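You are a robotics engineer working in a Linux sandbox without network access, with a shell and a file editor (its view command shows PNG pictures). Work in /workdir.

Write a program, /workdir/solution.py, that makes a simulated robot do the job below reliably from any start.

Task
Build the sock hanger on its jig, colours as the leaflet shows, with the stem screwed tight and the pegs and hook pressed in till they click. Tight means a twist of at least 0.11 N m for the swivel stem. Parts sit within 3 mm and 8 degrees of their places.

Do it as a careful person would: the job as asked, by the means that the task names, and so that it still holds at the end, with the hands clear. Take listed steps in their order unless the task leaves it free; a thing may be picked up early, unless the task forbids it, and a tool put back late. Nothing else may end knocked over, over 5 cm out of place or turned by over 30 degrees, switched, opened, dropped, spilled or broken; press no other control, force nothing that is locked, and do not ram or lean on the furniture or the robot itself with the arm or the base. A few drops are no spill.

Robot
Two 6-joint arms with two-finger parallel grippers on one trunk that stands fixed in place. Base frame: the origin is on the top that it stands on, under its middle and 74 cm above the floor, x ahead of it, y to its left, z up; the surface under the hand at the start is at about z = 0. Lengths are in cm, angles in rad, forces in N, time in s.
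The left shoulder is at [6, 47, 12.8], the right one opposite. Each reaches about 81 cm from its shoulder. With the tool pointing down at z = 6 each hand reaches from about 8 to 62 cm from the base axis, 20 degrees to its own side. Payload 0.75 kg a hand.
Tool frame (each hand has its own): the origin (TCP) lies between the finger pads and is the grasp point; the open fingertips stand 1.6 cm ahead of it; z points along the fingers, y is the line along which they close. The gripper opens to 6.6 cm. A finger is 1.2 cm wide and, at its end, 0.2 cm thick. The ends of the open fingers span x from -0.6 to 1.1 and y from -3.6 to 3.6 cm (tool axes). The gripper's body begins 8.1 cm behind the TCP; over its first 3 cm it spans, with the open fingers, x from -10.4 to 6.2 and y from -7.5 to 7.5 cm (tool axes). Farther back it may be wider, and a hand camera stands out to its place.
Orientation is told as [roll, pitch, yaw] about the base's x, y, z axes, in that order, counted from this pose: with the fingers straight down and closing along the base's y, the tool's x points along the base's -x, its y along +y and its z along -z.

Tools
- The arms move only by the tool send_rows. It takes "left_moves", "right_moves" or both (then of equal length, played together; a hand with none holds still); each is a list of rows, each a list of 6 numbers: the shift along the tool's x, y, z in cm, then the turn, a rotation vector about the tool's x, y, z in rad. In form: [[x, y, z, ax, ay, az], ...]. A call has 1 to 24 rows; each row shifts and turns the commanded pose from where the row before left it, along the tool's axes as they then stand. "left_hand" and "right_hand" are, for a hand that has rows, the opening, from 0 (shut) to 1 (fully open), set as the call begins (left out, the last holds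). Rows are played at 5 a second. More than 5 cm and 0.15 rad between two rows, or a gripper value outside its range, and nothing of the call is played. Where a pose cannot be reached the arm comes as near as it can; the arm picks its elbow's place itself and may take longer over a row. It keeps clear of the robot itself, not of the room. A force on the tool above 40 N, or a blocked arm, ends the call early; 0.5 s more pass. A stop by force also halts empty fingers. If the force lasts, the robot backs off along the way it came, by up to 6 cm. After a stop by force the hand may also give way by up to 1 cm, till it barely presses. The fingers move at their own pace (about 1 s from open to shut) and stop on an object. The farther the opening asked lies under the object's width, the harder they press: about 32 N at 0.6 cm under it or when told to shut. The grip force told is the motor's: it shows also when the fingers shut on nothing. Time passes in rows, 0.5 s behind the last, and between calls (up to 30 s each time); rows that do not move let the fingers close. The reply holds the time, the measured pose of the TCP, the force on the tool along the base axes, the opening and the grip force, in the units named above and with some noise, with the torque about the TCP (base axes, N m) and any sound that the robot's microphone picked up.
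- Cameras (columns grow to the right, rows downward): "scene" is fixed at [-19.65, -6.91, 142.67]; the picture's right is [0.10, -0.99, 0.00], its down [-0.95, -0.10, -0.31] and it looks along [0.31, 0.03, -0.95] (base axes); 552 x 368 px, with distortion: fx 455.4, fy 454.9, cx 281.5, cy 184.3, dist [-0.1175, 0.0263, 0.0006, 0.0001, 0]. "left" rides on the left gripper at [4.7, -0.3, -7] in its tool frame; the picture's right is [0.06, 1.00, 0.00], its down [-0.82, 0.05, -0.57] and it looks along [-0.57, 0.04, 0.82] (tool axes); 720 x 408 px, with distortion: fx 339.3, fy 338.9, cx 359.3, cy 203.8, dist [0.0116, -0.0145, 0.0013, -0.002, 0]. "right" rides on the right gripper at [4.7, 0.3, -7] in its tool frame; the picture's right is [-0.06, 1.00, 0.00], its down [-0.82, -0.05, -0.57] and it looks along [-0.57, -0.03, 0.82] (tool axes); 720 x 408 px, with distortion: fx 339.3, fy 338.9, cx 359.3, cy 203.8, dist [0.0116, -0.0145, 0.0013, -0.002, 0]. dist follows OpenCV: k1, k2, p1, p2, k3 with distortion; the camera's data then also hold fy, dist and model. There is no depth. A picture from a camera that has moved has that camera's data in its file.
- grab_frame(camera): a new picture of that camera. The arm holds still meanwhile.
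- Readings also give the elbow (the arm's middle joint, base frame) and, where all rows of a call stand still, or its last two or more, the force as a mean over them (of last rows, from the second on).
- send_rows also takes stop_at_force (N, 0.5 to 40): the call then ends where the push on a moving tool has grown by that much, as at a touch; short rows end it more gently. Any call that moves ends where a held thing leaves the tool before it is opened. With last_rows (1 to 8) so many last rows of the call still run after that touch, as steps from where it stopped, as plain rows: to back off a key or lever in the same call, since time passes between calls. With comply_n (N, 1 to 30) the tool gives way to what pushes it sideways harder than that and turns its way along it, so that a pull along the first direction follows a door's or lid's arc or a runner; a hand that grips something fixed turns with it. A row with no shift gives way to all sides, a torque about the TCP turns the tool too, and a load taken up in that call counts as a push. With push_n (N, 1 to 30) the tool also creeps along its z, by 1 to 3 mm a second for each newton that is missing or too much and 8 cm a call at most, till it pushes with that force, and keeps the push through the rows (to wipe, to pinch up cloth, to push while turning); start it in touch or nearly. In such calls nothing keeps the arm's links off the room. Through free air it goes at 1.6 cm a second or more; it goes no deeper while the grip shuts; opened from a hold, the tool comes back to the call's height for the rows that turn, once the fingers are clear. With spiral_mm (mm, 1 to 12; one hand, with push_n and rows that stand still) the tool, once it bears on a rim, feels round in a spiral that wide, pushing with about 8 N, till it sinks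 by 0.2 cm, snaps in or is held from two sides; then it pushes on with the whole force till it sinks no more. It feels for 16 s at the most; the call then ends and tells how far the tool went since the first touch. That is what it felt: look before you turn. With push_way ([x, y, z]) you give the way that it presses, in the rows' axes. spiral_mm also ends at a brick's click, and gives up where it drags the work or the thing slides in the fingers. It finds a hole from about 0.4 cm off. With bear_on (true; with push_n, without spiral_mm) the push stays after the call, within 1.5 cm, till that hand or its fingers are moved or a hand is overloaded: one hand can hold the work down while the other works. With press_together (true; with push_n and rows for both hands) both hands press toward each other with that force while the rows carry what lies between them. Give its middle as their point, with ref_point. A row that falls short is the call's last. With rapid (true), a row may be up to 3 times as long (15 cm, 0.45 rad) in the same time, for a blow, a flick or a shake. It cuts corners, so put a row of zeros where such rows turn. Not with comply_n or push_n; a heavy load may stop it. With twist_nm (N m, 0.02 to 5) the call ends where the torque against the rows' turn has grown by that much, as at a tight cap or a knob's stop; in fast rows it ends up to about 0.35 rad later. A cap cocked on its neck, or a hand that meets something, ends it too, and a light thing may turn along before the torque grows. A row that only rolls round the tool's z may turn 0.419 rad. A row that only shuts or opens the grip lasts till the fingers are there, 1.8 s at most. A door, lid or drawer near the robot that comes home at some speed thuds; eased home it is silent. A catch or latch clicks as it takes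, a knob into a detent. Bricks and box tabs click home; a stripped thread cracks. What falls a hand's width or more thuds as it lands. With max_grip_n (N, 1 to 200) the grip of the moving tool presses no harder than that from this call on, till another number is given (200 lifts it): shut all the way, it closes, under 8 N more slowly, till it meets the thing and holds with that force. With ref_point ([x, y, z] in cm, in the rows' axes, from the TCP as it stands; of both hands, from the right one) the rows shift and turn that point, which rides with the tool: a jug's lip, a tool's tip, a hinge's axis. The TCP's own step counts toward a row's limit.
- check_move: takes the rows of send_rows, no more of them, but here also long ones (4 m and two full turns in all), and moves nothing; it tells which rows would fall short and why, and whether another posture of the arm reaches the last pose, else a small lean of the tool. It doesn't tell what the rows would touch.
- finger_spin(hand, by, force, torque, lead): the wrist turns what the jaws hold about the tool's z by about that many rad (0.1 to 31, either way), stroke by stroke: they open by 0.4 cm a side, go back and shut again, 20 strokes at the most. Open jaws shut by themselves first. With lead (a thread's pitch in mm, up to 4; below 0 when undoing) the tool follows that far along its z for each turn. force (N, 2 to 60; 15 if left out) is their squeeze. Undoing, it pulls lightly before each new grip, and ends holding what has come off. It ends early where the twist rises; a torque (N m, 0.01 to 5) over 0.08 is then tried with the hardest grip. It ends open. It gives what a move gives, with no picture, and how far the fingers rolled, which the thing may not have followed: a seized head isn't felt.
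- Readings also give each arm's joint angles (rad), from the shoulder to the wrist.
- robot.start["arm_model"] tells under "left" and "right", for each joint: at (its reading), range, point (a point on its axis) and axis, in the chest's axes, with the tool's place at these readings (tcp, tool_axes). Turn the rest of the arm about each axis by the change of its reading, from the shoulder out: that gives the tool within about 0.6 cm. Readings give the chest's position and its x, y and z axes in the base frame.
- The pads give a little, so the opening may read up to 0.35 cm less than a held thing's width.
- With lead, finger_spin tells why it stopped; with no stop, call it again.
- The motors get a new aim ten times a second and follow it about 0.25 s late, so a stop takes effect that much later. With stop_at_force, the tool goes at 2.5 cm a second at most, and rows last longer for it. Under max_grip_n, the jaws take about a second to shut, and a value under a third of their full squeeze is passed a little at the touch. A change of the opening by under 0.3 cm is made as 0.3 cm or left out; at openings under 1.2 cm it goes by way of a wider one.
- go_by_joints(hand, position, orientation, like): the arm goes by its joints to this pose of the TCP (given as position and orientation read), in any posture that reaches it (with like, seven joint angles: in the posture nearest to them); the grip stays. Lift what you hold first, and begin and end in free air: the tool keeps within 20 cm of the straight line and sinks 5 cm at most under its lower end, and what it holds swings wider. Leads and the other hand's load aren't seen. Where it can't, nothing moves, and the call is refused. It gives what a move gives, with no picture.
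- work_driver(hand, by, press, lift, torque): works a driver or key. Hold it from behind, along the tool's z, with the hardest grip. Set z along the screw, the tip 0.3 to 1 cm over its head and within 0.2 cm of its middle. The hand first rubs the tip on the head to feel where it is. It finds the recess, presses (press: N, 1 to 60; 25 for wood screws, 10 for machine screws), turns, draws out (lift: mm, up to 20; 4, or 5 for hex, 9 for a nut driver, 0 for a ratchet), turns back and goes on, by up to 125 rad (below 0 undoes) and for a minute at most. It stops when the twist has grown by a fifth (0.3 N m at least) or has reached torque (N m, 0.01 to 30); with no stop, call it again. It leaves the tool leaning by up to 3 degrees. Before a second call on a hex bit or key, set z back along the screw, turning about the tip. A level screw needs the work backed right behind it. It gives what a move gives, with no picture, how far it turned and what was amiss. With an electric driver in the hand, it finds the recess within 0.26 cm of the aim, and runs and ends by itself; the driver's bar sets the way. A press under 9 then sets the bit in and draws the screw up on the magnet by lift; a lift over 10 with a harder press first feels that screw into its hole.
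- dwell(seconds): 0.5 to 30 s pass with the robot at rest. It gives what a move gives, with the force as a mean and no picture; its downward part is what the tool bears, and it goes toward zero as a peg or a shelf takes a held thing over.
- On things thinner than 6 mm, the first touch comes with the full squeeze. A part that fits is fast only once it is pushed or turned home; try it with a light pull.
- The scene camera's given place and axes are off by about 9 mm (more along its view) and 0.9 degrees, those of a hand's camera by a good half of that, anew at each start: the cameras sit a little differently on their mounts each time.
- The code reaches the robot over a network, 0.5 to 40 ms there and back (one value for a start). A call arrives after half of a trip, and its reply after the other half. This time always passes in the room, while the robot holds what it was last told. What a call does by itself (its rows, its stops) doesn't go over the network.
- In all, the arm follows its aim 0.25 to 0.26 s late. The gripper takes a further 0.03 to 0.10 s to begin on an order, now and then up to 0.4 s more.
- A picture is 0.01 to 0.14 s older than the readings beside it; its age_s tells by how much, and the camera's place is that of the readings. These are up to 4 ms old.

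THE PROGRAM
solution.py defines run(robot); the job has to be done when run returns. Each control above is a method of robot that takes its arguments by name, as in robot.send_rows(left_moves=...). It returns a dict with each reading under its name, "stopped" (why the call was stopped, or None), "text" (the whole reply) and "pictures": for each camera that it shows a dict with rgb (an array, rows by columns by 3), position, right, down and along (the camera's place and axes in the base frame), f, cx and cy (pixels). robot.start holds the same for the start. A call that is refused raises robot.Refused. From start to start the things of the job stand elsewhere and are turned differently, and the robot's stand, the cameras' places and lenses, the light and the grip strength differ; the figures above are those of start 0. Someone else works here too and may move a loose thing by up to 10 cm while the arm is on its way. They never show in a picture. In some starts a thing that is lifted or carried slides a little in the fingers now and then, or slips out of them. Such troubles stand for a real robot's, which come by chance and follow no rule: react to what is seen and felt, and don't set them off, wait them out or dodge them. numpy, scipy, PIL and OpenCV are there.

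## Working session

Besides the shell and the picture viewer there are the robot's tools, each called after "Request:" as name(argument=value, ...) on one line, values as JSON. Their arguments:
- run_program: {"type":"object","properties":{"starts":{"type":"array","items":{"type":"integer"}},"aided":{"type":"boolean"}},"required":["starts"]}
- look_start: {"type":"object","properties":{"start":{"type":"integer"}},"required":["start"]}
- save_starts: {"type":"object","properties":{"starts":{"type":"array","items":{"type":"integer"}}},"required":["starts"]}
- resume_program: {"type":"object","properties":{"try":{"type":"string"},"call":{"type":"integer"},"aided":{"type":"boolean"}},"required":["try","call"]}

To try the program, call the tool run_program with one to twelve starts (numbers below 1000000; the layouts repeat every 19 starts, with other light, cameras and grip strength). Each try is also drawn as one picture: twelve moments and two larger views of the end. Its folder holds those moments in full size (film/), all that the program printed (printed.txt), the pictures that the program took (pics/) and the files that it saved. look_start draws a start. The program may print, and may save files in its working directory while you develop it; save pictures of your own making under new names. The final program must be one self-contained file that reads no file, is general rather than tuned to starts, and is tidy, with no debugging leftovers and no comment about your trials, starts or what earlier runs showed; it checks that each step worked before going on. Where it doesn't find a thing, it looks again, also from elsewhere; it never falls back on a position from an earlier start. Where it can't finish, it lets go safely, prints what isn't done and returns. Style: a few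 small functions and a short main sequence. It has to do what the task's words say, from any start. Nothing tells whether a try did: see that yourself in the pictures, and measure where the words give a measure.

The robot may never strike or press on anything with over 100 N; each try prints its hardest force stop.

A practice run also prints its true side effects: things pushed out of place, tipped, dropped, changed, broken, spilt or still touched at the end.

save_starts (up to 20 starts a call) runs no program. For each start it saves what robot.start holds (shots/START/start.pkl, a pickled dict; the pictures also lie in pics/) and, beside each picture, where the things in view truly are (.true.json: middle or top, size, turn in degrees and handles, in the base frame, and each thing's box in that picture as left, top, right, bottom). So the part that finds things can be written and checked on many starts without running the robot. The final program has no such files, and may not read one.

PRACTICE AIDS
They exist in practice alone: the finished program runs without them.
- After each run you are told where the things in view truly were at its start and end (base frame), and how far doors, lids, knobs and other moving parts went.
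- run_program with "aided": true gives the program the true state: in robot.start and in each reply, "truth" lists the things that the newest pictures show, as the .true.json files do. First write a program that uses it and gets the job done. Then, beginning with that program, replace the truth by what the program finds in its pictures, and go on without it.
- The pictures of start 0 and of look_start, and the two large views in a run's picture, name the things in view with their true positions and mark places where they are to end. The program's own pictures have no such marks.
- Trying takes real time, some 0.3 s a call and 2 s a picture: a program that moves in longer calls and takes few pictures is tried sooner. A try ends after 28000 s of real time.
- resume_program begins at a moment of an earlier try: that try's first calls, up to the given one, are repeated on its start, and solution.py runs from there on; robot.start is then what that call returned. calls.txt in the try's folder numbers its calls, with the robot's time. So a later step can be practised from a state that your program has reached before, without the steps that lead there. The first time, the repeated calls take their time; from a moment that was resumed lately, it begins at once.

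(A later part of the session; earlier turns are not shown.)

```bash
cd /workdir && cat src/e_handling.py
```

```text
# ---------------------------------------------------------------- taking parts up and laying them down

Move = namedtuple("Move", "score room arm q poses width part hold")
Grip = namedtuple("Grip", "alongs opening tilts")  # alongs: how far below the part's origin; tilts in degrees
Stroke = namedtuple("Stroke", "place trailing angle")  # places along a peg; the way, counted from that between them
Drag = namedtuple("Drag", "score stand offset swept")  # swept: the pegs in the stand's way
APPROACH = shift(0, 0, -np.array([10, 6.5, 4, 2, 0]))
BEHIND_TIPS = shift(-.2, 0, -TIP)  # the tool, seen from between its fingertips
AMPLE, ENOUGH = .8, .3  # room round the hand
BENT = 1.05  # an arm whose elbow is straighter than this is hard to steer
MOUNTING_GRIPS = {PEG: Grip([0], 3.3, (50, 57, 64, 70)), STEM: Grip([0], 4.4, (26, 36, 50, 65)),
                  HOOK: Grip([0], 4.2, (26, 36, 50, 65))}
ANY_TILT = (-112, -97, -82, -67, -52, 52, 67, 82, 97, 112)
FREEING_GRIPS = [Grip([0], 3.2, ANY_TILT), Grip((2.4, 3.6, 4.8), 2.2, ANY_TILT)]
STROKES = [*(Stroke(0, 6.9, angle) for angle in (0, -.4, .4, -.9, .9, -1.5, 1.5, -2, 2)),
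           Stroke(5.3, 0, -1.5), Stroke(5.3, 0, 1.5), Stroke(6.4, 0, 0)]
LONGEST_PUSH = 4.5  # after which the peg is looked at again
LEEWAY = 4.0  # how far a stand may be moved from its place
HOLES = (-8, -2.5, 3)  # where a stand has pairs of holes, counted toward the part that it bears


def best(moves):
    return max(filter(None, moves), key=lambda move: move.score, default=None)


def choose(bench, arms, paths, width, solids, costs=0, part=None, holds=None, loaded=False):
    """Of some paths for a hand, the one with the most room less its cost; None if no arm can follow any."""
    shape, moves, steps = hand(width), [], paths.shape[1] - loaded
    lowest = (paths[:, -1, Z, :3] @ shape[:, :3].T - shape[:, 3]).min(1) + paths[:, -1, Z, 3]
    feet = [foot.solids(.2)[0] for foot in bench.fixed if foot.kind is FOOT]
    for arm in arms:
        q, around = arm.joints(paths), [*solids, *bench.other(arm).solids(PARK)]
        able = np.flatnonzero((np.abs(np.diff(q, axis=1)) < .5).all((1, 2)) & (lowest > .13))
        price = costs + .04 * norm(q[:, 0] - arm.q, axis=1) + 1.2 * np.maximum(BENT - q[..., 2].min(1), 0)
        price += .4 * sum(norm(q[:, 0] - move.q, axis=1) < .4 for move in bench.failed if move.arm is arm)
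        rooms, checked = np.full(len(q), AMPLE), np.zeros(len(q), int)
        while len(able):  # only the paths that may still win are checked further, from their ends back
            top = able[np.argsort((price - rooms)[able])[:60]]
            if checked[top[0]] == steps:
                k = top[0]
                hold = None if holds is None else holds[k]
                moves.append(Move(rooms[k] - price[k], rooms[k], arm, q[k, 0], paths[k], width, part, hold))
                break
            top = top[checked[top] < steps]
            checked[top] += 1
            angles = q[top, -checked[top]]
            as_read = carry_balls(arm.links(angles + arm.sag)[2], shape)  # where the robot believes its hand to be
            rooms[top] = np.min([rooms[top], clearance(arm.balls(angles, width, loaded), around, AMPLE),
                                 clearance(as_read, feet, AMPLE)], 0)
    return best(moves)


def plan_grasp(bench, part, grip, but=()):
    spins = np.arange(0, 6.2, np.pi / (2 if part.kind is HOOK else 18))
    along, spin, tilt, depth = grid(grip.alongs, spins, np.radians(grip.tilts), (.9, 1.2))
    holds = shift(.2, 0, depth) @ turn(Y, np.pi + tilt) @ turn(Z, spin) @ shift(0, 0, along)
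    tools = part.pose @ inv(holds)
    good = tools[:, Z, Z] < -.7 + .3 * (part.pose[Z, Z] > .9)
    costs = .5 * (depth - .9) + .8 * np.abs(tools[:, Z, Y]) + .3 * tools[:, Z, Z] + .1 * np.abs(tilt)
    solids = bench.solids([part, *but]) + part.solids(-.8)
    return choose(bench, bench.arms, tools[good, None] @ APPROACH, grip.opening, solids, costs[good], part, holds[good])


def pushed(peg, stroke, distances):
    """The frames of a stroke so far along its way, and the peg's poses there as its other end trails."""
    spot, lever = at(peg.pose @ shift(0, 0, -stroke.place)), stroke.trailing - stroke.place
    heading = np.arctan2(-lever * peg.pose[Y, Z], -lever * peg.pose[X, Z]) + stroke.angle
    frames = shift(*spot[:2], .45) @ turn(Z, heading) @ shift(distances, 0, 0)
    swing = stroke.angle - 2 * np.arctan(np.tan(stroke.angle / 2) * np.exp(distances / abs(lever)))
    return frames, frames @ turn(Z, swing) @ inv(frames[0]) @ peg.pose


def useful_strokes(bench, peg):
    """The strokes that take a peg past all but other pegs, with what each gains; the most useful first."""
    pegs, found = [thing for thing in bench.loose if thing.kind is PEG], []
    for stroke, length in product(STROKES, (2.5, LONGEST_PUSH, 9, 13)):
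        poses = pushed(peg, stroke, np.linspace(0, length, 9))[1]
        balls = carry_balls(shift(.4 * UP) @ poses, PEG.balls)
        rooms = clearance(balls, bench.solids(pegs), 4)
        if rooms.min() > min(rooms[0], 0) - .25 and (length <= LONGEST_PUSH or abs(stroke.angle) < 1):
            grasp = plan_grasp(bench, Thing(PEG, None, poses[-1]), FREEING_GRIPS[1], [peg])
            gain = max(grasp.room if grasp else -1, -1) - AMPLE + .1 * rooms[-1] - .02 * length
            gain += .3 * clearance(balls, bench.solids([peg]), 0).min() - .1 * (stroke.place > 6)
            found.append((gain, stroke, min(length, LONGEST_PUSH)))
    return sorted(found, reverse=True)


def onward(tools, along):
    """Paths that come in to the tools' poses, go along and draw back."""
    return np.concatenate([tools[:, None] @ APPROACH, along, along[:, -1:] @ APPROACH[[2, 0]]], 1)


def plan_stroke(bench, peg, frames, end, overhang, gain):
    """A move of the shut fingertips that pushes a peg along the frames, leaning over it by so much at most."""
    behind, facing, lean, roll = grid(np.arange(.6, 3, .5), AROUND, (.05, .25, .45, .6), np.arange(12) * np.pi / 6)
    tools = shift(-behind, 0, 0) @ turn(Z, facing) @ turn(Y, np.pi - lean) @ turn(Z, roll - facing) @ BEHIND_TIPS
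    gap = clearance(carry_balls(frames[0] @ tools, hand(0)[:2 * len(FINGER)]), peg.solids())
    good = (gap > .2) & (gap < .75) & (-tools[:, X, Z] < overhang)
    along = frames[1:] @ (shift(gap, 0, 0) @ tools)[good, None]
    costs = (.2 * lean + .1 * np.abs(np.cos(roll)) + np.maximum(.4 - gap, 0) - gain)[good]
    paths = onward(frames[0] @ tools[good], along)
    return choose(bench, bench.arms, paths, 0, bench.solids([peg]), costs, peg, inv(along[:, -1]) @ end)


def plan_push(bench, peg):
    """A stroke that slides a peg toward where it can be gripped."""
    moves = []
    for gain, stroke, length in useful_strokes(bench, peg):
        if moves and best(moves).score > gain + AMPLE:
            break
        frames, poses = pushed(peg, stroke, np.linspace(0, length, 4))
        rolls = stroke.place == 0 and abs(stroke.angle) > .5  # the round head would jam under a leaning finger
        move = plan_stroke(bench, peg, frames, poses[-1], .2 if rolls else .5, gain)
        moves += [move] if move and move.room > -ENOUGH else []
    return best(moves)


def useful_drags(bench, peg):
    """The shifts of the nearest stand that give a peg more room and keep the stand near its place."""
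    stand = min(bench.all(STAND, "wood"), key=lambda stand: norm(at(stand.pose - peg.pose)))
    block = [BLOCK._replace(pose=stand.pose @ BLOCK.pose)]
    rim = carry_balls(stand.pose, skin([(-7, -11, 11, -5.8, 5.8), (-6.9, -11, 11, -5.8, 5.8)], 2, 0))
    fixed = [solid for thing in bench.fixed + bench.all(LEAFLET, "white") for solid in thing.solids()]
    pegs = [thing for thing in bench.loose if thing.kind is PEG]
    for heading, reach in product(np.arange(0, 6.2, np.pi / 12), (LEEWAY, LEEWAY / 2)):
        offset = at(turn(Z, heading) @ shift(reach, 0, 0)) - bench.dragged.get(stand.pose[Y, 3] > 0, 0)
        steps = shift(np.linspace(0, 1, 5)[:, None] * offset)
        rooms = clearance(carry_balls(steps, rim), fixed)
        gaps_left = {other: clearance(carry_balls(inv(steps) @ other.pose, PEG.balls)[..., None, :], block, 6)
                     for other in pegs}
        swept = [other for other, gap in gaps_left.items() if gap[2:].min() < min(gap[0].min() + .5, .4)]
        gain = np.mean(gaps_left[peg][-1] - gaps_left[peg][0])
        if gain > .8 and rooms.min() >= min(rooms[0], .8):
            yield Drag(gain - len(swept), stand, offset, swept)


def plan_drag(bench, drag):
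    """A move that slides a stand with the fingertips in two of its holes."""
    stand = drag.stand
    borne = [at(inv(stand.pose) @ thing.pose) for thing in bench.loose if thing.kind in (STEM, HOOK)]
    hole, yaw = grid(np.multiply(HOLES, np.sign(min(borne, key=norm, default=[1])[X])), (0, np.pi))
    tools = stand.pose @ shift(hole, 0, -.55) @ turn(Z, yaw) @ turn(Y, np.pi) @ BEHIND_TIPS
    paths = onward(tools, shift(np.linspace(0, 1, 4)[1:, None] * drag.offset) @ tools[:, None])
    return choose(bench, bench.arms, paths, 5.25, bench.solids([stand]), .03 * np.abs(hole) + len(drag.swept), stand)


def worth(move):
    """A move's room, or less if it is awkward, gains little or has failed before."""
    return min(move.room, move.score + .4)


def options(bench, parts):
    """Ways to get at one of the parts, the plainest first: each an action and the moves that would do it."""
    def freeing(pegs):
        return [plan_grasp(bench, peg, grip) for peg in pegs for grip in FREEING_GRIPS]
    yield "take", [plan_grasp(bench, part, MOUNTING_GRIPS[part.kind]) for part in parts]
    pegs = [part for part in parts if part.kind is PEG]
    yield "free", freeing(pegs)
    beside = [thing for thing in bench.loose if thing.kind is PEG and thing not in parts and
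              any(clearance(carry_balls(thing.pose, PEG.balls), part.solids()) < 2.5 for part in parts)]
    yield "free", freeing(beside)
    yield "push", [plan_push(bench, peg) for peg in pegs]
    drag = best(drag for peg in pegs for drag in useful_drags(bench, peg))
    if drag:
        yield "free", freeing(drag.swept)
        yield "push", [plan_drag(bench, drag)]
        beside += [peg for peg in drag.swept if peg not in parts]
    yield "push", [plan_push(bench, peg) for peg in beside]


def plan_pick(bench, parts):
    """What to do first to get one of the parts, and with which move: take it, free a peg, or push something aside."""
    found = []
    for action, moves in options(bench, parts):
        move = best(moves)
        if move and worth(move) > ENOUGH:
            return action, move
        found += [(action, move)] if move and move.room > -ENOUGH else []
    if not found:
        raise Trouble("the part cannot be reached" if parts else "the part was not found")
    return max(found, key=lambda option: worth(option[1]))


def begin(bench, move):
    bench.move = move
    bench.park(bench.other(move.arm))
    bench.go(move.arm, move.q, move.width)


def aim(bench, kind, colour):
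    """Brings a hand to the start of the best move, looks from there and plans anew, till the plan stands."""
    earlier = []
    while len(earlier) < 7:
        action, move = plan_pick(bench, bench.all(kind, colour))
        stands = any(old.arm is move.arm and norm((move.q - old.q)[:5]) < .25 for old in earlier)
        begin(bench, move if stands else move._replace(width=max(move.width, 3.3)))
        if stands:
            return action, move
        bench.check(bench.picture(move.arm))
        earlier.append(move)
    raise Trouble("the looks at the %s %s do not agree" % (colour, kind.name))


def close_on(move):
    """Goes in from the start of a move and grips its part."""
    arm = move.arm
    try:
        arm.trace(move.poses[1:3], .3)
        arm.trace(move.poses[3:], .15)
        arm.grip(0)
        if arm.width < .3:
            raise Trouble("the fingers missed the %s" % move.part)
    except Trouble:
        back_out(move)
        raise
    arm.load, arm.hold = move.part, move.hold


def back_out(move):
    move.arm.load = None
    move.arm.grip(move.width)
    move.arm.slide(move.poses[0])


def take(bench, move):
    """Grips the part and draws it clear."""
    close_on(move)
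    bench.loose.remove(move.part)
    way_out = plan_lift(bench, move.arm)
    if way_out is None or way_out.room < -.5:
        back_out(move)
        raise Trouble("the %s cannot be lifted" % move.part)
    lift(way_out)


def lift(move):
    move.arm.trace(move.poses[[2, 4]], .45)
    move.arm.slide(move.poses[-1])


def plan_lift(bench, arm):
    """A move that raises what has been gripped, first drawing it sideways if something overhangs it."""
    tool = arm.tool()
    heading, pull, back, twist = grid(np.arange(0, 6.2, np.pi / 8), (0, 1, 2.5, 4, 6), (0, .5, 1), (-.6, -.3, 0, .3, .6))
    aside = pull[:, None] * np.c_[np.cos(heading), np.sin(heading), 0 * pull]
    rise = UP - back[:, None] * (UP + tool[:3, Z])
    steps = [shift(at(tool) + up * rise + share * aside) @ turn(Z, share * twist) @ shift(-at(tool))
             for up, share in ((0, 0), (1, .3), (2, .7), (3, 1), (4.5, 1), (6, 1), (7.5, 1), (10, 1))]
    costs = .03 * pull + .1 * back + .2 * np.abs(twist)
    paths = np.stack(steps, 1) @ tool
    return choose(bench, [arm], paths, arm.width, bench.solids(), costs, loaded=True)


def lay_down(bench, arm):
    """Lays the held part on a free spot of the table, where it is easy to take again."""
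    part, grip = arm.load, MOUNTING_GRIPS[arm.load.kind]
    x, y, yaw = grid(np.arange(12, 56, 3), np.arange(-45, 46, 3), AROUND)
    rests = shift(x, y, .1) @ turn(Z, yaw) @ part.kind.rests[0]
    again = rests @ turn(Z, np.pi) @ inv(shift(.2, 0, .9) @ turn(Y, np.pi + np.radians(grip.tilts[1])))
    good = clearance(carry_balls(rests, part.kind.balls), bench.solids()) > 2.9
    good &= np.isfinite(arm.joints(again[:, None] @ APPROACH)).all((1, 2))
    rests, again = rests[good], again[good]
    costs = .015 * norm(at(rests) - at(arm.tool()), axis=1) - .3 * clearance(carry_balls(again, hand(4)), bench.solids())
    k, spin, pitch = grid(np.argsort(costs)[:40], np.arange(0, 6.2, np.pi / 12), (0, .15, .4, .8))
    foot = shift(part.kind.balls[part.kind.balls[:, Z].argmin(), :3])
    tools = rests[k.astype(int)] @ foot @ turn(Y, pitch) @ inv(foot) @ turn(Z, spin) @ inv(arm.hold)
    costs = costs[k.astype(int)] + 2 * np.abs(tools[:, Z, Y]) + 4 * pitch + .3 * tools[:, Z, Z]
    paths = shift(0, 0, np.array([10, 5, 1.5, 0])) @ tools[:, None]
    move = choose(bench, [arm], paths, grip.opening, bench.solids(), costs)
    if move is None:
        raise Trouble("no place was found to lay the %s down" % part)
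    begin(bench, move._replace(width=None))
    with suppress(Trouble):
        arm.trace(move.poses[2:], .25)
    bench.loose.append(let_go(arm))
    arm.slide(move.poses[0])


def let_go(arm):
    """Opens the fingers. Returns the part, with the pose that it was left in."""
    part, part.pose = arm.load, arm.tool() @ arm.hold
    arm.grip(MOUNTING_GRIPS[part.kind].opening)
    arm.load = None
    return part


def push(bench, move):
    """Makes a stroke, giving it up where the fingertips are held back, and looks at what it did."""
    arm, thing = move.arm, move.part
    try:
        arm.trace(move.poses[1:3], .3)
        arm.trace(move.poses[3:5], .15)
        sag = arm.sag
        for pose in move.poses[5:8]:
            with suppress(Stopped):
                arm.slide(pose, .4, stop_at_force=20)
            if norm(at(arm.tool() - pose)) > .7:
                arm.sag = sag
                break
    finally:
        arm.slide(arm.tool() @ APPROACH[0])
    if thing.kind is STAND:
        side = thing.pose[Y, 3] > 0
        bench.dragged[side] = bench.dragged.get(side, 0) + at(move.poses[7] - move.poses[4])
        return bench.survey()
    before, thing.pose = carry(thing.pose, PEG.inside), move.poses[7] @ move.hold
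    for view in bench.look_down(carry(thing.pose, PEG.inside[[0, -3]])[:, :2]):
        bench.check(view)
    if any(norm(carry(peg.pose, PEG.inside) - before, axis=1).max() < 1 for peg in bench.all(PEG, thing.colour)):
        bench.failed.append(move)


def fetch(bench, kind, colour):
    """Takes up a part with a grip that it can be mounted with. Returns the arm that holds it."""
    for _ in range(10):
        action, move = aim(bench, kind, colour)
        if action == "push":
            push(bench, move)
            continue
        take(bench, move)
        if action == "take":
            return move.arm
        lay_down(bench, move.arm)
    raise Trouble("no %s %s could be got free" % (colour, kind.name))
```

```bash
cd /workdir && cat src/f_job.py dev/shim.py dev/ed.py; cat dev/ol.sh dev/lg.sh
```

```text
# ---------------------------------------------------------------- building the hanger

Seat = namedtuple("Seat", "kind colour x y")
HOME = {PEG: 9.1, STEM: 12.5, HOOK: 15.3}  # heights of the parts' origins: when home,
ENTERED = {PEG: 12.7, STEM: 13.1, HOOK: 15.8}  # when set in far enough to be let go,
DIPPED = {PEG: 14.2, STEM: 13.3, HOOK: 16.0}  # when in but not yet caught,
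HOVER = {PEG: 16.7, STEM: 15.3, HOOK: 17.9}  # and when clear above their seats
TIGHT = .2  # N m as read: the twist asked for, and the wrist's own friction


def seat_pose(bench, seat, height):
    return bench.ring @ shift(seat.x, seat.y, height)


def read_leaflet(bench):
    """The parts' seats in the leaflet's order, with the colours that its view from above gives the eyes."""
    sheet = bench.all(LEAFLET, "white")[0].pose @ shift(0, -15.1, -6.05) @ turn(Y, -np.pi / 2)
    x, y, scale = grid(*[np.arange(-3, 3, .15)] * 2, (.34, .354, .37))
    places = sheet @ shift(x, y, 0) @ (np.eye(4) * np.c_[scale, scale, 0 * scale, 1 + 0 * scale][:, None])
    for arm in sorted(bench.arms, key=lambda arm: norm(arm.shoulder - at(sheet))):
        bench.park(bench.other(arm))
        facing = np.arctan2(sheet[Y, Z], sheet[X, Z])
        for view in bench.look(arm, cameras(at(sheet), facing + np.array([-.3, 0, .3]), (.6, .8, 1), (17, 20, 24))):
            match = ring_match(view, places, 1.5)
            eyes = carry(places[match.argmax()], EYES)
            red, yellow = (evidence([view], colour, eyes, 1.5)[0].reshape(3, 4).mean(1) for colour in ("red", "yellow"))
            colours = np.where(red > .3, "red", np.where(yellow > .3, "yellow", "white")).tolist()
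            if match.max() > .25 and len(set(colours)) == 3:
                pegs = [Seat(PEG, colours[k // 4], x, y) for k, (x, y, _) in enumerate(EYES)]
                return pegs + [Seat(STEM, "black", 0, 0), Seat(HOOK, "blue", 0, 0)]
    raise Trouble("the leaflet could not be read")


def watch(bench, arm, backdrop, covers=()):
    """Measures with the other hand's camera how the part lies in the fingers, where it can only slide and swing."""
    part, tool, view = arm.load, arm.tool(), bench.picture(backdrop.arm)
    view.keep_new(part.colour, backdrop)
    view.fill_gaps(part.colour)
    near, far = sorted(arm.fingers(), key=lambda points: norm(points.mean(0) - at(view.pose)))
    for points in (near, *covers, *[far] * (part.colour in ("white", "black"))):
        view.hide(points)
    x, z, swing = grid(*[np.arange(-1.2, 1.3, .15)] * 2, np.arange(-1.2, 1.25, .05))
    poses = tool @ shift(at(arm.hold)) @ shift(x, 0, z) @ turn(Y, swing) @ shift(-at(arm.hold)) @ arm.hold
    shade, seen = evidence([view], part.colour, carry(poses, part.kind.body))
    part.pose = poses[np.argmax((shade - .5 * seen).mean(1) - .04 * np.hypot(x, z) - .08 * np.abs(swing))]
    part.refine([view], (.3, 0, .3, 0, .1, 0), tool, (2.5, 1.3))
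    shade, seen = evidence([view], part.colour, carry(part.pose, part.kind.body))
    if shade.sum() < .55 * seen.sum() or seen.mean() < .1:
        raise Trouble("the %s is not seen in the fingers" % part)
    arm.hold = inv(tool) @ part.pose


def inspect(bench, seat):
    """Looks at a seat from two sides, and notes whether its part stands in it, and how high."""
    views, part = [], Thing(seat.kind, seat.colour, seat_pose(bench, seat, ENTERED[seat.kind]))
    bench.placed[seat] = part
    for arm in bench.arms:
        bench.park(bench.other(arm))
        views += bench.look_across(arm, part, arm.sign * np.arange(.3, 2.5, .2))
    for view in views:
        view.maps = {"white": view.colour("shaded white"), "black": view.colour("jet")}
        view.fill_gaps(part.colour)
    bench.all(LEAFLET, "white")[0].hide_in(views)
    height, spin = grid(np.arange(HOME[seat.kind] - .4, ENTERED[seat.kind] + 1.5, .1), np.arange(0, 6.2, np.pi / 12))
    poses = seat_pose(bench, seat, height) @ turn(Z, spin)
    part.pose = poses[part.match(views, poses)[0].argmax()]
    part.refine(views, (.1, .1, .3, .02, .02, .2))
    if part.match(views)[0] < .4:
        del bench.placed[seat]


def upright(bench, seat, pose, height):
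    """The pose, turned as little as can be, that stands upright over the seat."""
    righted = from_row(np.r_[0, 0, 0, np.cross(pose[:3, Z], UP)]) @ pose
    return shift(at(seat_pose(bench, seat, height)) - at(righted)) @ righted


def holding(bench, arm, seat, height):
    """The tool's pose that holds its part upright over the seat."""
    return upright(bench, seat, arm.tool() @ arm.hold, height) @ inv(arm.hold)


def come_near(bench, arm, seat):
    """Brings the held part near its seat, and the other hand's camera to the side. Returns that camera's view."""
    heights = np.array([HOVER[seat.kind], ENTERED[seat.kind]])
    paths = seat_pose(bench, seat, heights) @ turn(Z, np.arange(0, 6.2, np.pi / 18))[:, None] @ inv(arm.hold)
    paths = np.concatenate([shift(0, 0, 3) @ paths[:, :1] @ shift(0, 0, -6), paths], 1)
    costs = .3 * np.abs(paths[:, 1, X, Y]) * (seat.colour == "white")  # or it would be seen against the leaflet
    move = choose(bench, [arm], paths, 4.4, bench.solids(), costs)
    if move is None or move.room < ENOUGH:
        raise Trouble("the %s cannot be brought to its seat as it is held" % arm.load)
    begin(bench, move._replace(width=None))
    tool, askew = move.poses[1], np.tile(np.arange(-1.2, 1.3, .2), 2)
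    sides = np.arctan2(tool[Y, Y], tool[X, Y]) + np.repeat([0, np.pi], len(askew) // 2) + askew
    arm.load.pose = tool @ arm.hold
    for view in bench.look_across(bench.other(arm), arm.load, sides, arm.solids(arm.joints(tool)), askew ** 2):
        arm.trace([tool], .3)
        return view
    raise Trouble("the %s cannot be looked at" % arm.load)


def off_seat(bench, part, seat):
    """How far the part's axis strays from its seat's."""
    return norm(carry(inv(seat_pose(bench, seat, 0)) @ part.pose, part.kind.balls[:, :3] * UP)[:, :2], axis=1).max()


def set_in(bench, arm, seat):
    """Sets the held part into its seat. It must be seen to be in before it catches, for then it would lift the ring."""
    part = arm.load
    eye = at(seat_pose(bench, seat, np.repeat([6.5, RING_TOP], 8)) @ turn(Z, np.tile(AROUND, 2)) @ shift(1.4, 0, 0))
    for _ in range(4):
        backdrop = come_near(bench, arm, seat)
        watch(bench, arm, backdrop)
        if part.pose[Z, Z] < .97:
            continue
        poses = [holding(bench, arm, seat, height) for height in np.linspace(HOVER[seat.kind], DIPPED[seat.kind], 3)]
        with suppress(Trouble):
            arm.trace(poses[:1], .2)
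            arm.trace(poses[1:], .15)
        with suppress(Trouble):
            watch(bench, arm, backdrop, [eye] * (seat.kind is PEG))
            if off_seat(bench, part, seat) < .6 and part.pose[Z, 3] < DIPPED[seat.kind] + .6:
                break
        arm.slide(poses[0], .6)
    else:
        raise Trouble("the %s does not go into its seat" % part)
    with suppress(Trouble):
        arm.trace([shift(0, 0, ENTERED[seat.kind] - DIPPED[seat.kind]) @ poses[-1]], .25)
    leave(bench, arm, seat)


def leave(bench, arm, seat):
    """Lets go of the part in its seat, and takes the hand away."""
    bench.placed[seat] = let_go(arm)
    heading, rise, back = grid(AROUND, (1, 3), (2.5, 4))
    away = shift(np.cos(heading) * .3, np.sin(heading) * .3, rise) @ arm.tool() @ shift(0, 0, -back)
    steps = np.linspace(0, 1, 4)[:, None, None] * to_row(inv(arm.tool()) @ away)
    paths = arm.tool() @ np.stack([from_row(step) for step in steps], 1)
    move = choose(bench, [arm], paths, arm.width, bench.solids(), -.02 * (rise + back))
    if move:
        arm.slide(move.poses[-1])


def press_peg(bench, seat):
    """Presses a peg home with the shut fingertips."""
    peg = bench.placed[seat]
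    facing, lean, roll = grid(AROUND, (0, .15, .3, .45), AROUND)
    tools = turn(Z, facing) @ turn(Y, np.pi - lean) @ turn(Z, roll) @ BEHIND_TIPS
    corners = carry(tools, grid((-.42, .82), (-.6, .6), [TIP]).T)
    weights = np.exp(-corners[..., 2:] / .05)
    tools = shift(-(weights * corners).sum(1) / weights.sum(1)) @ tools  # with the place that touches at the origin
    heights = np.array([peg.pose[Z, 3] + 3, peg.pose[Z, 3] + .8, HOME[PEG]]) + .7
    move = choose(bench, bench.arms, seat_pose(bench, seat, heights) @ tools[:, None], .8, bench.solids([peg]), 2 * lean)
    if move is None or move.room < ENOUGH:
        raise Trouble("the %s cannot be reached from above" % peg)
    begin(bench, move)
    move.arm.trace(move.poses[1:2], .15)
    try:
        move.arm.press(move.poses[2])
    finally:
        move.arm.slide(move.poses[0])


def press_hook(bench, seat):
    """Grips the hook where it stands on the stem, and presses it home."""
    hook = bench.placed[seat]
    move = plan_grasp(bench, hook, MOUNTING_GRIPS[HOOK])
    if move is None or move.room < ENOUGH:
        raise Trouble("the hook cannot be reached on the stem")
    arm = move.arm
    begin(bench, move)
    close_on(move)
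    try:
        arm.press(holding(bench, arm, seat, HOME[HOOK]))
    finally:
        leave(bench, arm, seat)


def stroke(bench, arm, seat, squeeze):
    """Winds the open hand back, grips the stem and turns it on. Returns whether it is tight."""
    roll = -arm.sign * np.eye(6)[5]
    arm.follow([arm.q - (arm.q @ roll + 2.6) * roll])
    arm.trace([upright(bench, seat, arm.tool() @ turn(Y, np.pi), HOME[STEM] + 1.1) @ turn(Y, np.pi)], .12)
    try:
        arm.grip(0, max_grip_n=squeeze)
        if abs(arm.width - 2.5) > .3:
            raise Trouble("the stem is not between the fingers")
        with suppress(Stopped):
            arm.play([arm.aim + 5 * roll], twist_nm=TIGHT - .05)
        arm.play(arm.aim + np.array([.05, .1, .15, .15])[:, None] * roll)
        return abs(arm.reply[arm.side + "_ft_torque"][Z]) > TIGHT
    finally:
        arm.grip(4.2, max_grip_n=200)


def tighten_stem(bench, seat):
    """Screws the stem down by strokes of the wrist, with a grip that slips before the thread comes to harm."""
    paths = seat_pose(bench, seat, HOME[STEM] + np.array([5, 3, 1.1])) @ (turn(Z, AROUND) @ turn(Y, np.pi))[:, None]
    move = choose(bench, bench.arms, paths, 4.2, bench.solids([bench.placed[seat]]))
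    if move is None:
        raise Trouble("the stem cannot be reached from above")
    begin(bench, move)
    move.arm.trace(move.poses[1:])
    try:
        tight = any(stroke(bench, move.arm, seat, squeeze) for squeeze in (22, 22, 22, 22, 22, 26, 30))
    finally:
        move.arm.slide(shift(0, 0, 4) @ move.arm.tool())
    if not tight:
        raise Trouble("the stem does not come tight")


def make_fast(bench, seat):
    """Screws the stem tight, or presses a peg or the hook in unless it has clicked already."""
    if seat.kind is STEM:
        tighten_stem(bench, seat)
        inspect(bench, seat)
        if seat not in bench.placed or abs(bench.placed[seat].pose[Z, 3] - HOME[STEM]) > .35:
            raise Trouble("the stem is not seen to be home")
        return
    if not any(arm.clicked for arm in bench.arms):
        (press_peg if seat.kind is PEG else press_hook)(bench, seat)
    if not any(arm.clicked for arm in bench.arms):
        raise Trouble("the %s did not click" % bench.placed[seat])
    bench.placed[seat].pose[Z, 3] = HOME[seat.kind]


def mount(bench, seat):
    """Puts a part into its seat and makes it fast. A second try begins with a fresh look at everything."""
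    if bench.begun == seat:
        inspect(bench, seat)
        bench.survey()
    bench.begun = seat
    if seat not in bench.placed:
        for arm in bench.arms:
            arm.clicked = False
        set_in(bench, fetch(bench, seat.kind, seat.colour), seat)
    make_fast(bench, seat)


def prepare(bench):
    """Finds the ring and the things round it. Returns the seats, in the leaflet's order."""
    if bench.ring is None:
        calibrate(bench)
    bench.survey()
    return read_leaflet(bench)


def clear_hands(bench):
    """Lays down what the hands still hold, and parks them."""
    for arm in bench.arms:
        if arm.load:
            arm.grip(0)
            if arm.width > .3:
                lay_down(bench, arm)
        arm.load = None
    for arm in bench.arms:
        try:
            bench.park(arm)
        except NoWay:
            for way_out in filter(None, [plan_lift(bench, arm)]):
                lift(way_out)
            bench.park(arm)
        arm.settle()


def persist(bench, step, *details, tries=8):
    """Does a step; after trouble, clears the hands and tries again."""
    for attempt in range(tries):
        try:
            if attempt:
                clear_hands(bench)
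            return step(bench, *details)
        except (Trouble, bench.robot.Refused) as trouble:
            print("Trouble:", trouble)
            bench.failed += [bench.move] if bench.move else []
    raise Trouble("given up after %d tries" % tries)


def run(robot):
    bench, todo = Bench(robot), None
    try:
        todo = persist(bench, prepare)
        while todo:
            persist(bench, mount, todo[0])
            todo.pop(0)
        print("The hanger is built.")
    except Trouble as trouble:
        left = ", ".join("%s %s" % (seat.colour, seat.kind.name) for seat in todo) if todo else "the whole hanger"
        print("Not done (%s): %s" % (trouble, left))
    with suppress(Trouble):
        persist(bench, clear_hands, tries=2)


# ======== dev shim
import pickle as _pk, time as _tm, traceback as _tb
np.set_printoptions(linewidth=220, suppress=True, precision=2)
_F = open('log.txt', 'w', buffering=1); _D = dict(views=[], calls=0, depth=0, bench=None, truth=[], events=[], last={})
def _log(*a): print(' ' * _D['depth'] + ' '.join(str(x) for x in a), file=_F)
def _fmt(x):
    if isinstance(x, Move): return 'Move(%s room %.2f score %.2f w%s to %s z%s q%s %s)' % (x.arm.side, x.room, x.score, x.width, at(x.poses[-1]), x.poses[-1][:3, 2], x.q, _fmt(x.part))
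    if isinstance(x, Thing): return '%s@%s%s' % (x, at(x.pose), x.pose[:3, 2])
    if isinstance(x, Arm): return x.side
    if isinstance(x, Bench): return ''
    if isinstance(x, Seat): return '%s %s(%.1f,%.1f)' % (x.colour, x.kind.name, x.x, x.y)
    if isinstance(x, Kind): return x.name
    if isinstance(x, View): return 'view%d' % x.n
    if isinstance(x, (tuple, list)): return '[' + ' '.join(_fmt(y) for y in x[:5]) + ']'
    if isinstance(x, np.ndarray) and x.size > 8: return 'arr'
    return str(x)
def _W():
    b = _D['bench']; r = [t for t in _D['ring0']]
    return b.ring @ inv(shift(r[0], r[1], 0)) if r and b.ring is not None else np.eye(4)
def _err(t):
    mid = {'peg': -3.1, 'stem': -.6, 'hook': 3.2, 'stand': -3.1}.get(t.kind.name)
    T = [x for x in _D['truth'] if x['name'].endswith(t.kind.name)]
    if mid is None or not T: return ''
    c = at(inv(_W()) @ t.pose @ shift(0, 0, mid)); x = min(T, key=lambda x: norm(x['centre'] - c))
    return 'TRUE-EST %s tilt %s/%.0f' % (x['centre'] - c, x['tilt'], np.degrees(np.arccos(t.pose[2, 2].clip(-1, 1)))) if norm(x['centre'] - c) < 8 else 'TRUE?'
def _state():
    b = _D['bench']; f = lambda t: (t.kind.name, t.colour, t.pose)
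    return dict(loose=[f(t) for t in b.loose], placed=[(k.x, k.y, *f(t)) for k, t in b.placed.items()], ring=b.ring, unseen=bool(b.unseen),
                arms={a.side: dict(q=a.q, aim=a.aim, sag=a.sag, width=a.width, errors=a.errors, table_tone=a.table_tone, mount=a.mount, hold=a.hold, load=a.load and f(a.load)) for a in b.arms})
def _wrap(owner, name, after=None):
    f = getattr(owner, name) if owner else globals()[name]
    def g(*a, **k):
        _log('>', name, *[_fmt(x) for x in a], 'call', _D['calls'], 'ev', len(_D['events'])); _D['depth'] += 1; t = _tm.process_time()
        _D['events'].append(dict(name=name, call=_D['calls'], view=len(_D['views']), state=_state(), args=[_fmt(x) for x in a]))
        try: r = f(*a, **k)
        except Exception as e:
            _D['depth'] -= 1; _log('!!', name, repr(e)[:200]); raise
        _D['depth'] -= 1; x = after(r, *a) if after else ''
        if r is not None or x: _log('<', name, '' if r is None else _fmt(r), x or '', 'cpu %.1f' % (_tm.process_time() - t))
        return r
    setattr(owner, name, g) if owner else globals().__setitem__(name, g)
def _list(r, b, *a): return ''.join('\n' + ' ' * 12 + _fmt(t) for t in b.loose)
for _n in 'calibrate read_leaflet mount fetch take lay_down push come_near set_in leave press_peg press_hook tighten_stem stroke clear_hands'.split(): _wrap(None, _n)
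_wrap(None, 'plan_pick', lambda r, *a: _err(r[1].part)); _wrap(Bench, 'survey', _list); _wrap(Bench, 'find_things'); _wrap(Bench, 'check', lambda r, b, v: str([len(b.all(PEG, c)) for c in ('red', 'white', 'yellow')]))
_wrap(None, 'watch', lambda r, b, a, *v: '%s hold %s %s %s' % (_fmt(a.load), at(a.hold), a.hold[:3, 2], _err(a.load))); _wrap(Arm, 'press')
_wrap(None, 'inspect', lambda r, b, s: _fmt(b.placed[s]) + ' ' + _err(b.placed[s]) if s in b.placed else 'EMPTY'); _wrap(None, 'plan_lift', lambda r, b, a: str(at(r.poses[-1]) - at(r.poses[0])) if r else 'NONE')
_m = Thing.match
def _match(self, views, poses=None):
    r = _m(self, views, poses)
    if poses is None and _D['events'][-1]['name'] in ('watch', 'inspect'): _log('match', self, '%.2f seen %.2f' % r)
    return r
Thing.match = _match
_pic = Bench.picture
def _picture(self, arm):
    v = _pic(self, arm); v.n = len(_D['views']); _log('pic', v.n, arm.side, 'call', _D['calls'], at(v.pose))
    _D['views'].append(dict(v.__dict__, rgb=cv2.imencode('.jpg', v.rgb, [1, 97, cv2.IMWRITE_JPEG_SAMPLING_FACTOR, cv2.IMWRITE_JPEG_SAMPLING_FACTOR_444])[1], clear=None, maps={}, arm=arm.side, width=arm.width, truth=_D['truth'], call=_D['calls'])); return v
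Bench.picture = _picture
_sl = Arm.slide
def _slide(self, goal, *a, **k):
    try: return _sl(self, goal, *a, **k)
    finally: _log('   miss', at(self.tool()) - at(goal))
Arm.slide = _slide
class _Robot:
    def __init__(s, r): s.r, s.start, s.Refused = r, r.start, r.Refused
    def seen(s, r):
        _D['calls'] += 1
        if r.get('pictures') and 'truth' in r:
            _D['truth'] = r['truth']
            for t in r['truth']:
                if t['name'] == 'hanger ring' and not _D['ring0']: _D['ring0'] = t['centre']
        return r
    def go_by_joints(s, **k):
        r = s.seen(s.r.go_by_joints(**k)); _log(' .', _D['calls'], 'go_by_joints'); return r
    def grab_frame(s, **k): return s.seen(s.r.grab_frame(**k))
    def send_rows(s, **k):
        r = s.seen(s.r.send_rows(**k)); side = 'left' if 'left_moves' in k else 'right'; a = _D['bench'].arms[side == 'right']; a.read(r)
        _log(' .', _D['calls'], r['time_s'], side[0], len(k[side + '_moves']), at(a.tool()), 'F', r[side + '_wrist_force'], 'Tz', r[side + '_ft_torque'][2], 'w', r[side + '_width'], r[side + '_grasp_force'], 'q', a.q[3:], ('HEARD %s' % r['heard']) if r.get('heard') else '', ('STOP ' + r['stopped']) if r['stopped'] else '')
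        odd = [l for l in r['text'].split('\n') if l.strip() and not l.startswith(('time_s', 'left_', 'right_', 'left joints', 'right joints', 'chest', 'heard', 'stops so', 'stopped'))]
        if odd: _log('TEXT', odd)
        return r
_init = Bench.__init__
def _binit(self, robot):
    _D['bench'] = self; _D['ring0'] = []; _init(self, robot)
    if globals().get('_SETUP'): _SETUP(self)
Bench.__init__ = _binit
_run = run
def run(robot):
    t = _tm.time()
    try: _run(_Robot(robot))
    except Exception: _log(_tb.format_exc()); print(_tb.format_exc()[-700:])
    finally:
        _pk.dump(dict(views=_D['views'], events=_D['events'], state=_state(), W=_W()), open('dump.pkl', 'wb'))
        print('calls', _D['calls'], 'pics', len(_D['views']), 'real %.0f cpu %.0f' % (_tm.time() - t, _tm.process_time()))
class Ed:
    def __init__(s,p): s.p='/workdir/'+p;s.s=open(s.p).read()
    def rep(s,a,b):
        assert s.s.count(a)>=1,a
        s.s=s.s.replace(a,b);s.w()
    def cut(s,a,b,new):
        i=s.s.index(a);j=s.s.index(b,i) if b else len(s.s);s.s=s.s[:i]+new+s.s[j:];s.w()
    def w(s): open(s.p,'w').write(s.s)
A,B,C,D,E,F=[Ed('src/'+n+'.py') for n in 'a_base b_vision c_things d_bench e_handling f_job'.split()];S=Ed('dev/shim.py')
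#!/bin/sh
# short outline: one line per mount
for r in "$@"; do echo "== $r"; awk '
/^> mount/{printf "\n%s %s c%s:",$3,$4,$(NF-2)}
/^> clear_hands/{printf " [clear]"}
/> (take|push|lay_down|set_in|press_peg|tighten_stem|survey|stroke|inspect|leave) /{n=$2; printf " %s",n; if(n=="take"||n=="push") printf "(%s %s c%s)",substr($3,6,1),$5,$(NF-2)}
/> watch /{printf " w"}
/> press /{printf " P"}
/HEARD/{printf " *%s*",$NF}
/^ *!! /{m=$0; sub(/^ *!! [a-z_]+ /,"",m); if(m!=last) printf " !!{c%s %s}",c,substr(m,9,48); last=m}
$1=="."{c=$2; last=""}' /workdir/runs/$r/log.txt; echo; done
#!/bin/sh
# lg.sh RUN from to : log lines between two call numbers (all detail);  lg.sh RUN : outline
f=$(ls -d /workdir/runs/$1)/log.txt
if [ -z "$2" ]; then grep -vE '^ *(\. [0-9]+ |miss|pic |match |[a-z]+ (peg|stem|hook|stand|leaflet)@)' $f | sed 's/  */ /g' | cut -c1-${W:-170}
else awk -v a=$2 -v b=$3 '$1=="."{c=$2} c>=a&&c<=b' $f | sed 's/  */ /g' | awk '$1=="miss"{printf " %s",$0;next}{printf "\n%s",substr($0,1,'${W:-170}')}'; echo; fi
```

```bash
cd /workdir && cat dev/lib.py && cat dev/t_map.py && sh dev/ol.sh 042_start74 | cut -c1-420 && ls runs | tail -20
```

```text
import glob,pickle,time,sys,json
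src=''.join(open(f).read() for f in sorted(glob.glob('/workdir/src/[a-y]_*.py')))
open('/workdir/tmp/full.py','w').write(src)
exec(compile(src,'/workdir/tmp/full.py','exec'))
np.set_printoptions(linewidth=200,suppress=True,precision=2)
class Rb: pass
def stub(s=0):
    r=Rb();r.start=pickle.load(open(f'/workdir/shots/{s}/start.pkl','rb'));return r
def tile(ims,cols,name='a'):
    ims=list(ims)
    while len(ims)%cols: ims.append(ims[0]*0)
    cv2.imwrite(f'/workdir/tmp/{name}.png',np.vstack([np.hstack(ims[k:k+cols]) for k in range(0,len(ims),cols)]))
def load(run,name='views.pkl',remask=True):
    d=pickle.load(open(sorted(glob.glob(f'/workdir/runs/{run}/{name}'))[-1],'rb'));r=stub(0);arms={}
    for side,a in d['arms'].items():
        arms[side]=Arm(r,side);arms[side].__dict__.update(a)
    V=[]
    for x in d['views']:
        v=View.__new__(View);v.__dict__.update(x);v.arm=A=arms[x['arm']];V.append(v);A.q=v.q
        if remask:
            v.clear=np.pad(np.ones(np.subtract(v.size[::-1], 6), np.uint8), 3)
            for p in A.fingers(): v.hide(p)
    return V,arms,d
def truth(s):
    T={}
    for f in glob.glob(f'/workdir/shots/{s%19}/pics/*.true.json'):
        for t in json.load(open(f))['things']: T[(t['name'],tuple(t['centre']))]=t
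    return list(T.values())
PAL=dict(blue=(255,120,0),red=(0,0,255),yellow=(0,255,255),white=(255,255,255),wood=(30,90,130),black=(160,0,160))
def draw(v,things,scale=1):
    im=v.rgb[...,::-1].copy();im=cv2.resize(im,None,fx=scale,fy=scale,interpolation=cv2.INTER_AREA if scale<1 else cv2.INTER_CUBIC)
    for t in things:
        for p in t.kind.pieces: cv2.polylines(im,[(((hull(v.project(carry(t.pose,p)))+.5)*scale-.5).clip(-3000,3000)*8).astype(np.int32)],True,(255,0,255),1,cv2.LINE_AA,3)
    return im
def scatter(x,y,g=None,title='',size=(300,250)):
    im=np.full((size[1],size[0],3),255,np.uint8);a,b=np.abs(x).max()*1.05+1e-9,np.abs(y).max()*1.05+1e-9
    cv2.line(im,(0,size[1]//2),(size[0],size[1]//2),(200,)*3);cv2.line(im,(size[0]//2,0),(size[0]//2,size[1]),(200,)*3);cv2.rectangle(im,(0,0),(size[0]-1,size[1]-1),(0,0,0))
    C=np.random.default_rng(0).integers(0,220,(500,3))
    for k,(u,v) in enumerate(zip(x,y)): cv2.circle(im,(int((u/a+1)/2*size[0]),int((1-v/b)/2*size[1])),2,C[0 if g is None else int(g[k])].tolist(),-1)
    cv2.putText(im,'%s x%.3g y%.3g'%(title,a,b),(3,12),0,.42,(0,0,0));return im
KINDS={k.name:k for k in (PEG,STEM,HOOK,STAND,LEAFLET)}
class Dump:
    def __init__(s,run):
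        s.d=d=pickle.load(open(glob.glob(f'/workdir/runs/{run}/dump.pkl')[0],'rb'));s.b=s.bench(d['state']);s.W=d['W'];s.ev=d['events']
    def bench(s,st):
        if isinstance(st,int): st=s.ev[st]['state']
        b=Bench(stub(0));T=lambda x:Thing(KINDS[x[0]],x[1],x[2].copy())
        b.ring=st['ring'];b.loose=[T(x) for x in st['loose']];b.unseen=UNSEEN if st['unseen'] else []
        b.placed={Seat(KINDS[x[2]],x[3],x[0],x[1]):T(x[2:]) for x in st['placed']}
        if b.ring is not None: b.fixed.append(Thing(JIG,None,b.ring))
        for a in b.arms:
            a.__dict__.update(st['arms'][a.side]);a.load=a.load and T(a.load)
        return b
    def view(s,n):
        x=s.d['views'][n];v=View.__new__(View);v.__dict__.update(x);v.rgb=cv2.imdecode(x['rgb'],1);v.arm=s.b.arms[x['arm']=='right'];v.maps={};v.n=n;v.uncover();return v
    def true(s,v,name):
        return [carry(s.W,np.array([t['centre']]))[0] for t in v.truth if t['name'].endswith(name)]
def crop(v,p,im,size=(300,300),scale=1):
    c=v.project(np.array([p]))[0];M=np.array([[scale,0,size[0]/2-scale*c[0]],[0,scale,size[1]/2-scale*c[1]]]);return cv2.warpAffine(im,M,size,flags=cv2.INTER_CUBIC)
# top-down map of the model at events: t_map.py RUN:ev[:x,y,halfsize] ...
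exec(open('/workdir/dev/lib.py').read())
def topmap(b,c=(35,0),h=55,size=600,extra=()):
    im=np.full((size,size,3),(120,150,120),np.uint8);s=size/2/h
    px=lambda p:(np.c_[size/2-(p[:,1]-c[1])*s,size/2-(p[:,0]-c[0])*s]).astype(np.float32)
    for t in sorted(b.things(),key=lambda t:t.kind is PEG):
        for p in t.kind.pieces:
            q=hull(px(carry(t.pose,p))).astype(np.int32)
            if t.kind is PEG: cv2.fillConvexPoly(im,q,PAL[t.colour])
            cv2.polylines(im,[q],True,(0,0,0),1,cv2.LINE_AA)
    for P,col in extra:
        for u in px(P[:,:3]): cv2.circle(im,tuple(u.astype(int).tolist()),2,col,-1)
    return im
if __name__=='__main__' and 't_map' in sys.argv[0]:
    ims=[]
    for a in sys.argv[1:]:
        run,ev,*c=a.split(':');D_=Dump(run);b=D_.bench(int(ev));c=eval(c[0]) if c else (35,0,55)
        ims.append(topmap(b,c[:2],c[2]))
    tile(ims,2)
== 042_start74
 survey
red peg(4.2,4.2) c143: take(r 0.80 c146) set_in w w leave press_peg P *snap*
red peg(-4.2,4.2) c177: take(l 0.50 c180) set_in w w leave press_peg P *snap*
red peg(-4.2,-4.2) c215: take(r 0.80 c220) set_in w w leave press_peg P *snap*
red peg(4.2,-4.2) c253: take(l 0.74 c256) lay_down take(l 0.80 c273) set_in w w leave press_peg P *snap*
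white peg(11.5,0.0) c308: take(r 0.80 c312) lay_down take(r 0.80 c331) set_in w w w w leave press_peg P *snap*
white peg(0.0,11.5) c385: take(r 0.80 c389) lay_down take(r 0.80 c407) set_in w w leave press_peg P *snap*
white peg(-11.5,0.0) c445: !!{c446 'the wood stand is not where it was')} [clear]
white peg(-11.5,0.0) c450: inspect survey take(l 0.80 c567) lay_down take(l 0.80 c586) set_in w w leave press_peg P *snap*
white peg(-0.0,-11.5) c622: !!{c622 'the part was not found')} [clear]
white peg(-0.0,-11.5) c625: inspect survey !!{c675 'the wood stand is not where it was')} [clear]
white peg(-0.0,-11.5) c679: inspect survey !!{c729 'the wood stand is not where it was')} [clear]
white peg(-0.0,-11.5) c733: inspect survey !!{c783 'the wood stand is not where it was')} [clear]
white peg(-0.0,-11.5) c787: inspect survey take(l 0.47 c840) lay_down !!{c856 'the wood stand is not where it was')} [clear]
white peg(-0.0,-11.5) c860: inspect survey push(l 0.80 c913) !!{c918 "stopped in row 5 (left hand): the force on the } [clear]
white peg(-0.0,-11.5) c922: inspect survey !!{c972 'the wood stand is not where it was')} [clear]
white peg(-0.0,-11.5) c976: inspect survey push(l 0.80 c1029) !!{c1034 "stopped in row 5 (left hand): the force on the } [clear]
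040_start38
040_start46
040_start49
041_start10
041_start16
041_start2
041_start5
042_start57
042_start58
042_start60
042_start61
042_start63
042_start65
042_start66
042_start68
042_start69
042_start72
042_start73
042_start74
043_start66
```

```bash
cd /workdir && sh dev/lg.sh 042_start74 | grep -nE 'plan_lift|> take' | sed -n 1,40p
```

```text
18: > take Move(right room 0.80 score 0.97 w3.3 to [ 20.83 -31.51 2.04] z[-0.22 0.23 -0.95] q[ 0.37 -0.34 2.35 0.3 1.33 1.09] red peg@[ 20.51 -31.16 1.25][ 0.67 -0.73 0.13])
19: > plan_lift right call 151 ev 11
20: < plan_lift Move(right room 0.80 score 0.80 w2.24 to [ 20.81 -31.47 11.97] z[-0.21 0.23 -0.95] q[ 0.51 -0.13 2.55 0.41 0.9 1.04] None) [ 0. 0. 10.] cpu 0.1
40: > take Move(left room 0.50 score 0.67 w3.3 to [43.65 21.54 2.09] z[-0.05 0.21 -0.98] q[ 0.69 0.55 1.16 -0.12 1.61 -0.65] red peg@[43.56 21.92 1.25][ 0.24 -0.96 0.13]) ca
41: > plan_lift left call 187 ev 25
42: < plan_lift Move(left room 0.55 score 0.41 w2.24 to [44.6 19.74 11.97] z[-0.11 0.19 -0.98] q[ 0.67 0.59 1.43 -0.14 1.29 -0.63] None) [ 0.94 -1.76 9.88] cpu 0.6
62: > take Move(right room 0.80 score 0.63 w3.3 to [ 51.43 -29.56 2.09] z[-0.21 -0.06 -0.98] q[0.35 0.77 0.77 0. 1.88 0.1 ] red peg@[ 51.06 -29.66 1.25][0.96 0.26 0.13]) cal
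63: > plan_lift right call 227 ev 39
64: < plan_lift Move(right room 0.80 score 0.76 w2.24 to [ 50.48 -29.93 12.08] z[-0.21 -0.06 -0.98] q[0.35 0.73 1.16 0. 1.53 0.09] None) [-0.92 -0.38 10. ] cpu 0.1
84: > take Move(left room 0.74 score 0.45 w3.2 to [18.81 37.86 2.38] z[-0.06 0.33 -0.94] q[ 0.93 -0.3 2.31 -0.15 1.44 -2.01] red peg@[18.93 38.3 1.25][-0.97 -0.23 0.13]) cal
85: > plan_lift left call 261 ev 53
86: < plan_lift Move(left room 0.78 score 0.78 w2.24 to [18.83 37.86 12.34] z[-0.06 0.34 -0.94] q[ 0.86 -0.16 2.57 -0.2 1.04 -1.99] None) [ 0. 0. 10.] cpu 0.1
94: > take Move(left room 0.80 score 0.90 w3.3 to [11.65 20.85 2.15] z[ 0.22 0.08 -0.97] q[ 1.61 -0.15 2.15 -0.22 1.25 -1.49] red peg@[12.04 20.92 1.31][-0.99 -0. 0.13]) cal
95: > plan_lift left call 278 ev 59
96: < plan_lift Move(left room 0.80 score 0.80 w2.24 to [11.69 20.76 12.14] z[ 0.22 0.08 -0.97] q[ 1.54 0.03 2.33 -0.29 0.88 -1.44] None) [ 0. 0. 10.] cpu 0.1
116: > take Move(right room 0.80 score 0.81 w2.2 to [ 14.53 -18.4 1.98] z[-0. -0.01 -1. ] q[ 1.27 -0.12 2.08 -0.01 1.25 0.31] white peg@[ 16.43 -15.63 1.25][0.56 0.82 0.13]) 
117: > plan_lift right call 319 ev 73
118: < plan_lift Move(right room 0.80 score 0.80 w0.8 to [ 14.53 -18.47 11.79] z[-0.01 -0.01 -1. ] q[ 1.27 0.07 2.25 -0.01 0.89 0.31] None) [ 0. 0. 10.] cpu 0.1
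126: > take Move(right room 0.80 score 0.97 w3.3 to [ 11.93 -14.91 2.17] z[-0. -0.22 -0.98] q[ 1.41 0.16 1.75 -0.05 1.51 -0.14] white peg@[ 11.93 -15.3 1.33][0. 0.99 0.13]) c
127: > plan_lift right call 338 ev 79
128: < plan_lift Move(right room 0.80 score 0.80 w2.24 to [ 11.92 -14.85 12.1 ] z[-0. -0.22 -0.98] q[ 1.4 0.26 1.98 -0.05 1.18 -0.14] None) [ 0. 0. 10.] cpu 0.1
154: > take Move(right room 0.80 score 0.52 w3.2 to [ 15.69 -22.96 2.38] z[ 0.31 -0.13 -0.94] q[ 1.55 -0.18 2.18 -0.35 1.34 0.51] white peg@[ 15.99 -23.3 1.25][-0.42 -0.9 0.1
155: > plan_lift right call 394 ev 96
156: < plan_lift Move(right room 0.80 score 0.74 w2.24 to [ 15.72 -22.94 12.26] z[ 0.33 -0.03 -0.94] q[ 1.43 0. 2.38 -0.45 0.95 0.55] None) [ 0. 0. 10.] cpu 0.1
164: > take Move(right room 0.80 score 0.89 w3.3 to [ 11.23 -17.92 1.9 ] z[ 0.44 0.32 -0.84] q[ 1.95 -0.35 2.48 -0.71 1.03 -1.59] white peg@[ 11.73 -17.51 1.25][-0.72 -0.69 0
165: > plan_lift right call 412 ev 102
166: < plan_lift Move(right room 0.80 score 0.80 w2.24 to [ 11.3 -17.93 11.86] z[ 0.44 0.32 -0.84] q[ 1.71 -0.03 2.54 -1.04 0.65 -1.35] None) [ 0. 0. 10.] cpu 0.1
205: > take Move(left room 0.80 score 0.96 w2.2 to [48.54 41.06 1.84] z[-0. 0.01 -1. ] q[0.15 0.28 1.57 0. 1.29 1.79] white peg@[48.76 38.49 1.25][ 0.09 -0.99 0.13]) call 567
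206: > plan_lift left call 573 ev 126
207: < plan_lift Move(left room 0.80 score 0.80 w1.44 to [48.29 41.09 11.72] z[-0.01 0.01 -1. ] q[0.15 0.41 1.73 0. 1. 1.79] None) [ 0. 0. 10.] cpu 0.1
215: > take Move(left room 0.80 score 0.97 w3.3 to [51.23 41.78 2.09] z[-0.16 0.15 -0.98] q[ 0.2 0.57 1.13 -0.11 1.64 -0.59] white peg@[50.95 42.05 1.25][ 0.71 -0.69 0.13]) c
216: > plan_lift left call 594 ev 132
217: < plan_lift Move(left room 0.80 score 0.80 w2.24 to [51.17 41.73 12.22] z[-0.16 0.15 -0.98] q[ 0.18 0.59 1.41 -0.12 1.32 -0.58] None) [ 0. 0. 10.] cpu 0.1
295: > take Move(left room 0.47 score 0.64 w3.2 to [31.37 41.8 2.06] z[ 0.2 -0.18 -0.96] q[ 0.01 -0.48 2.44 0.23 0.99 2.3 ] yellow peg@[31.7 41.51 1.25][-0.74 0.66 0.13]) cal
296: > plan_lift left call 845 ev 177
297: < plan_lift Move(left room 0.80 score 0.77 w2.24 to [31.73 42.74 12. ] z[ 0.2 -0.17 -0.96] q[ 0.09 -0.16 2.56 0.32 0.54 2.24] None) [ 0.38 0.92 10. ] cpu 0.1
```

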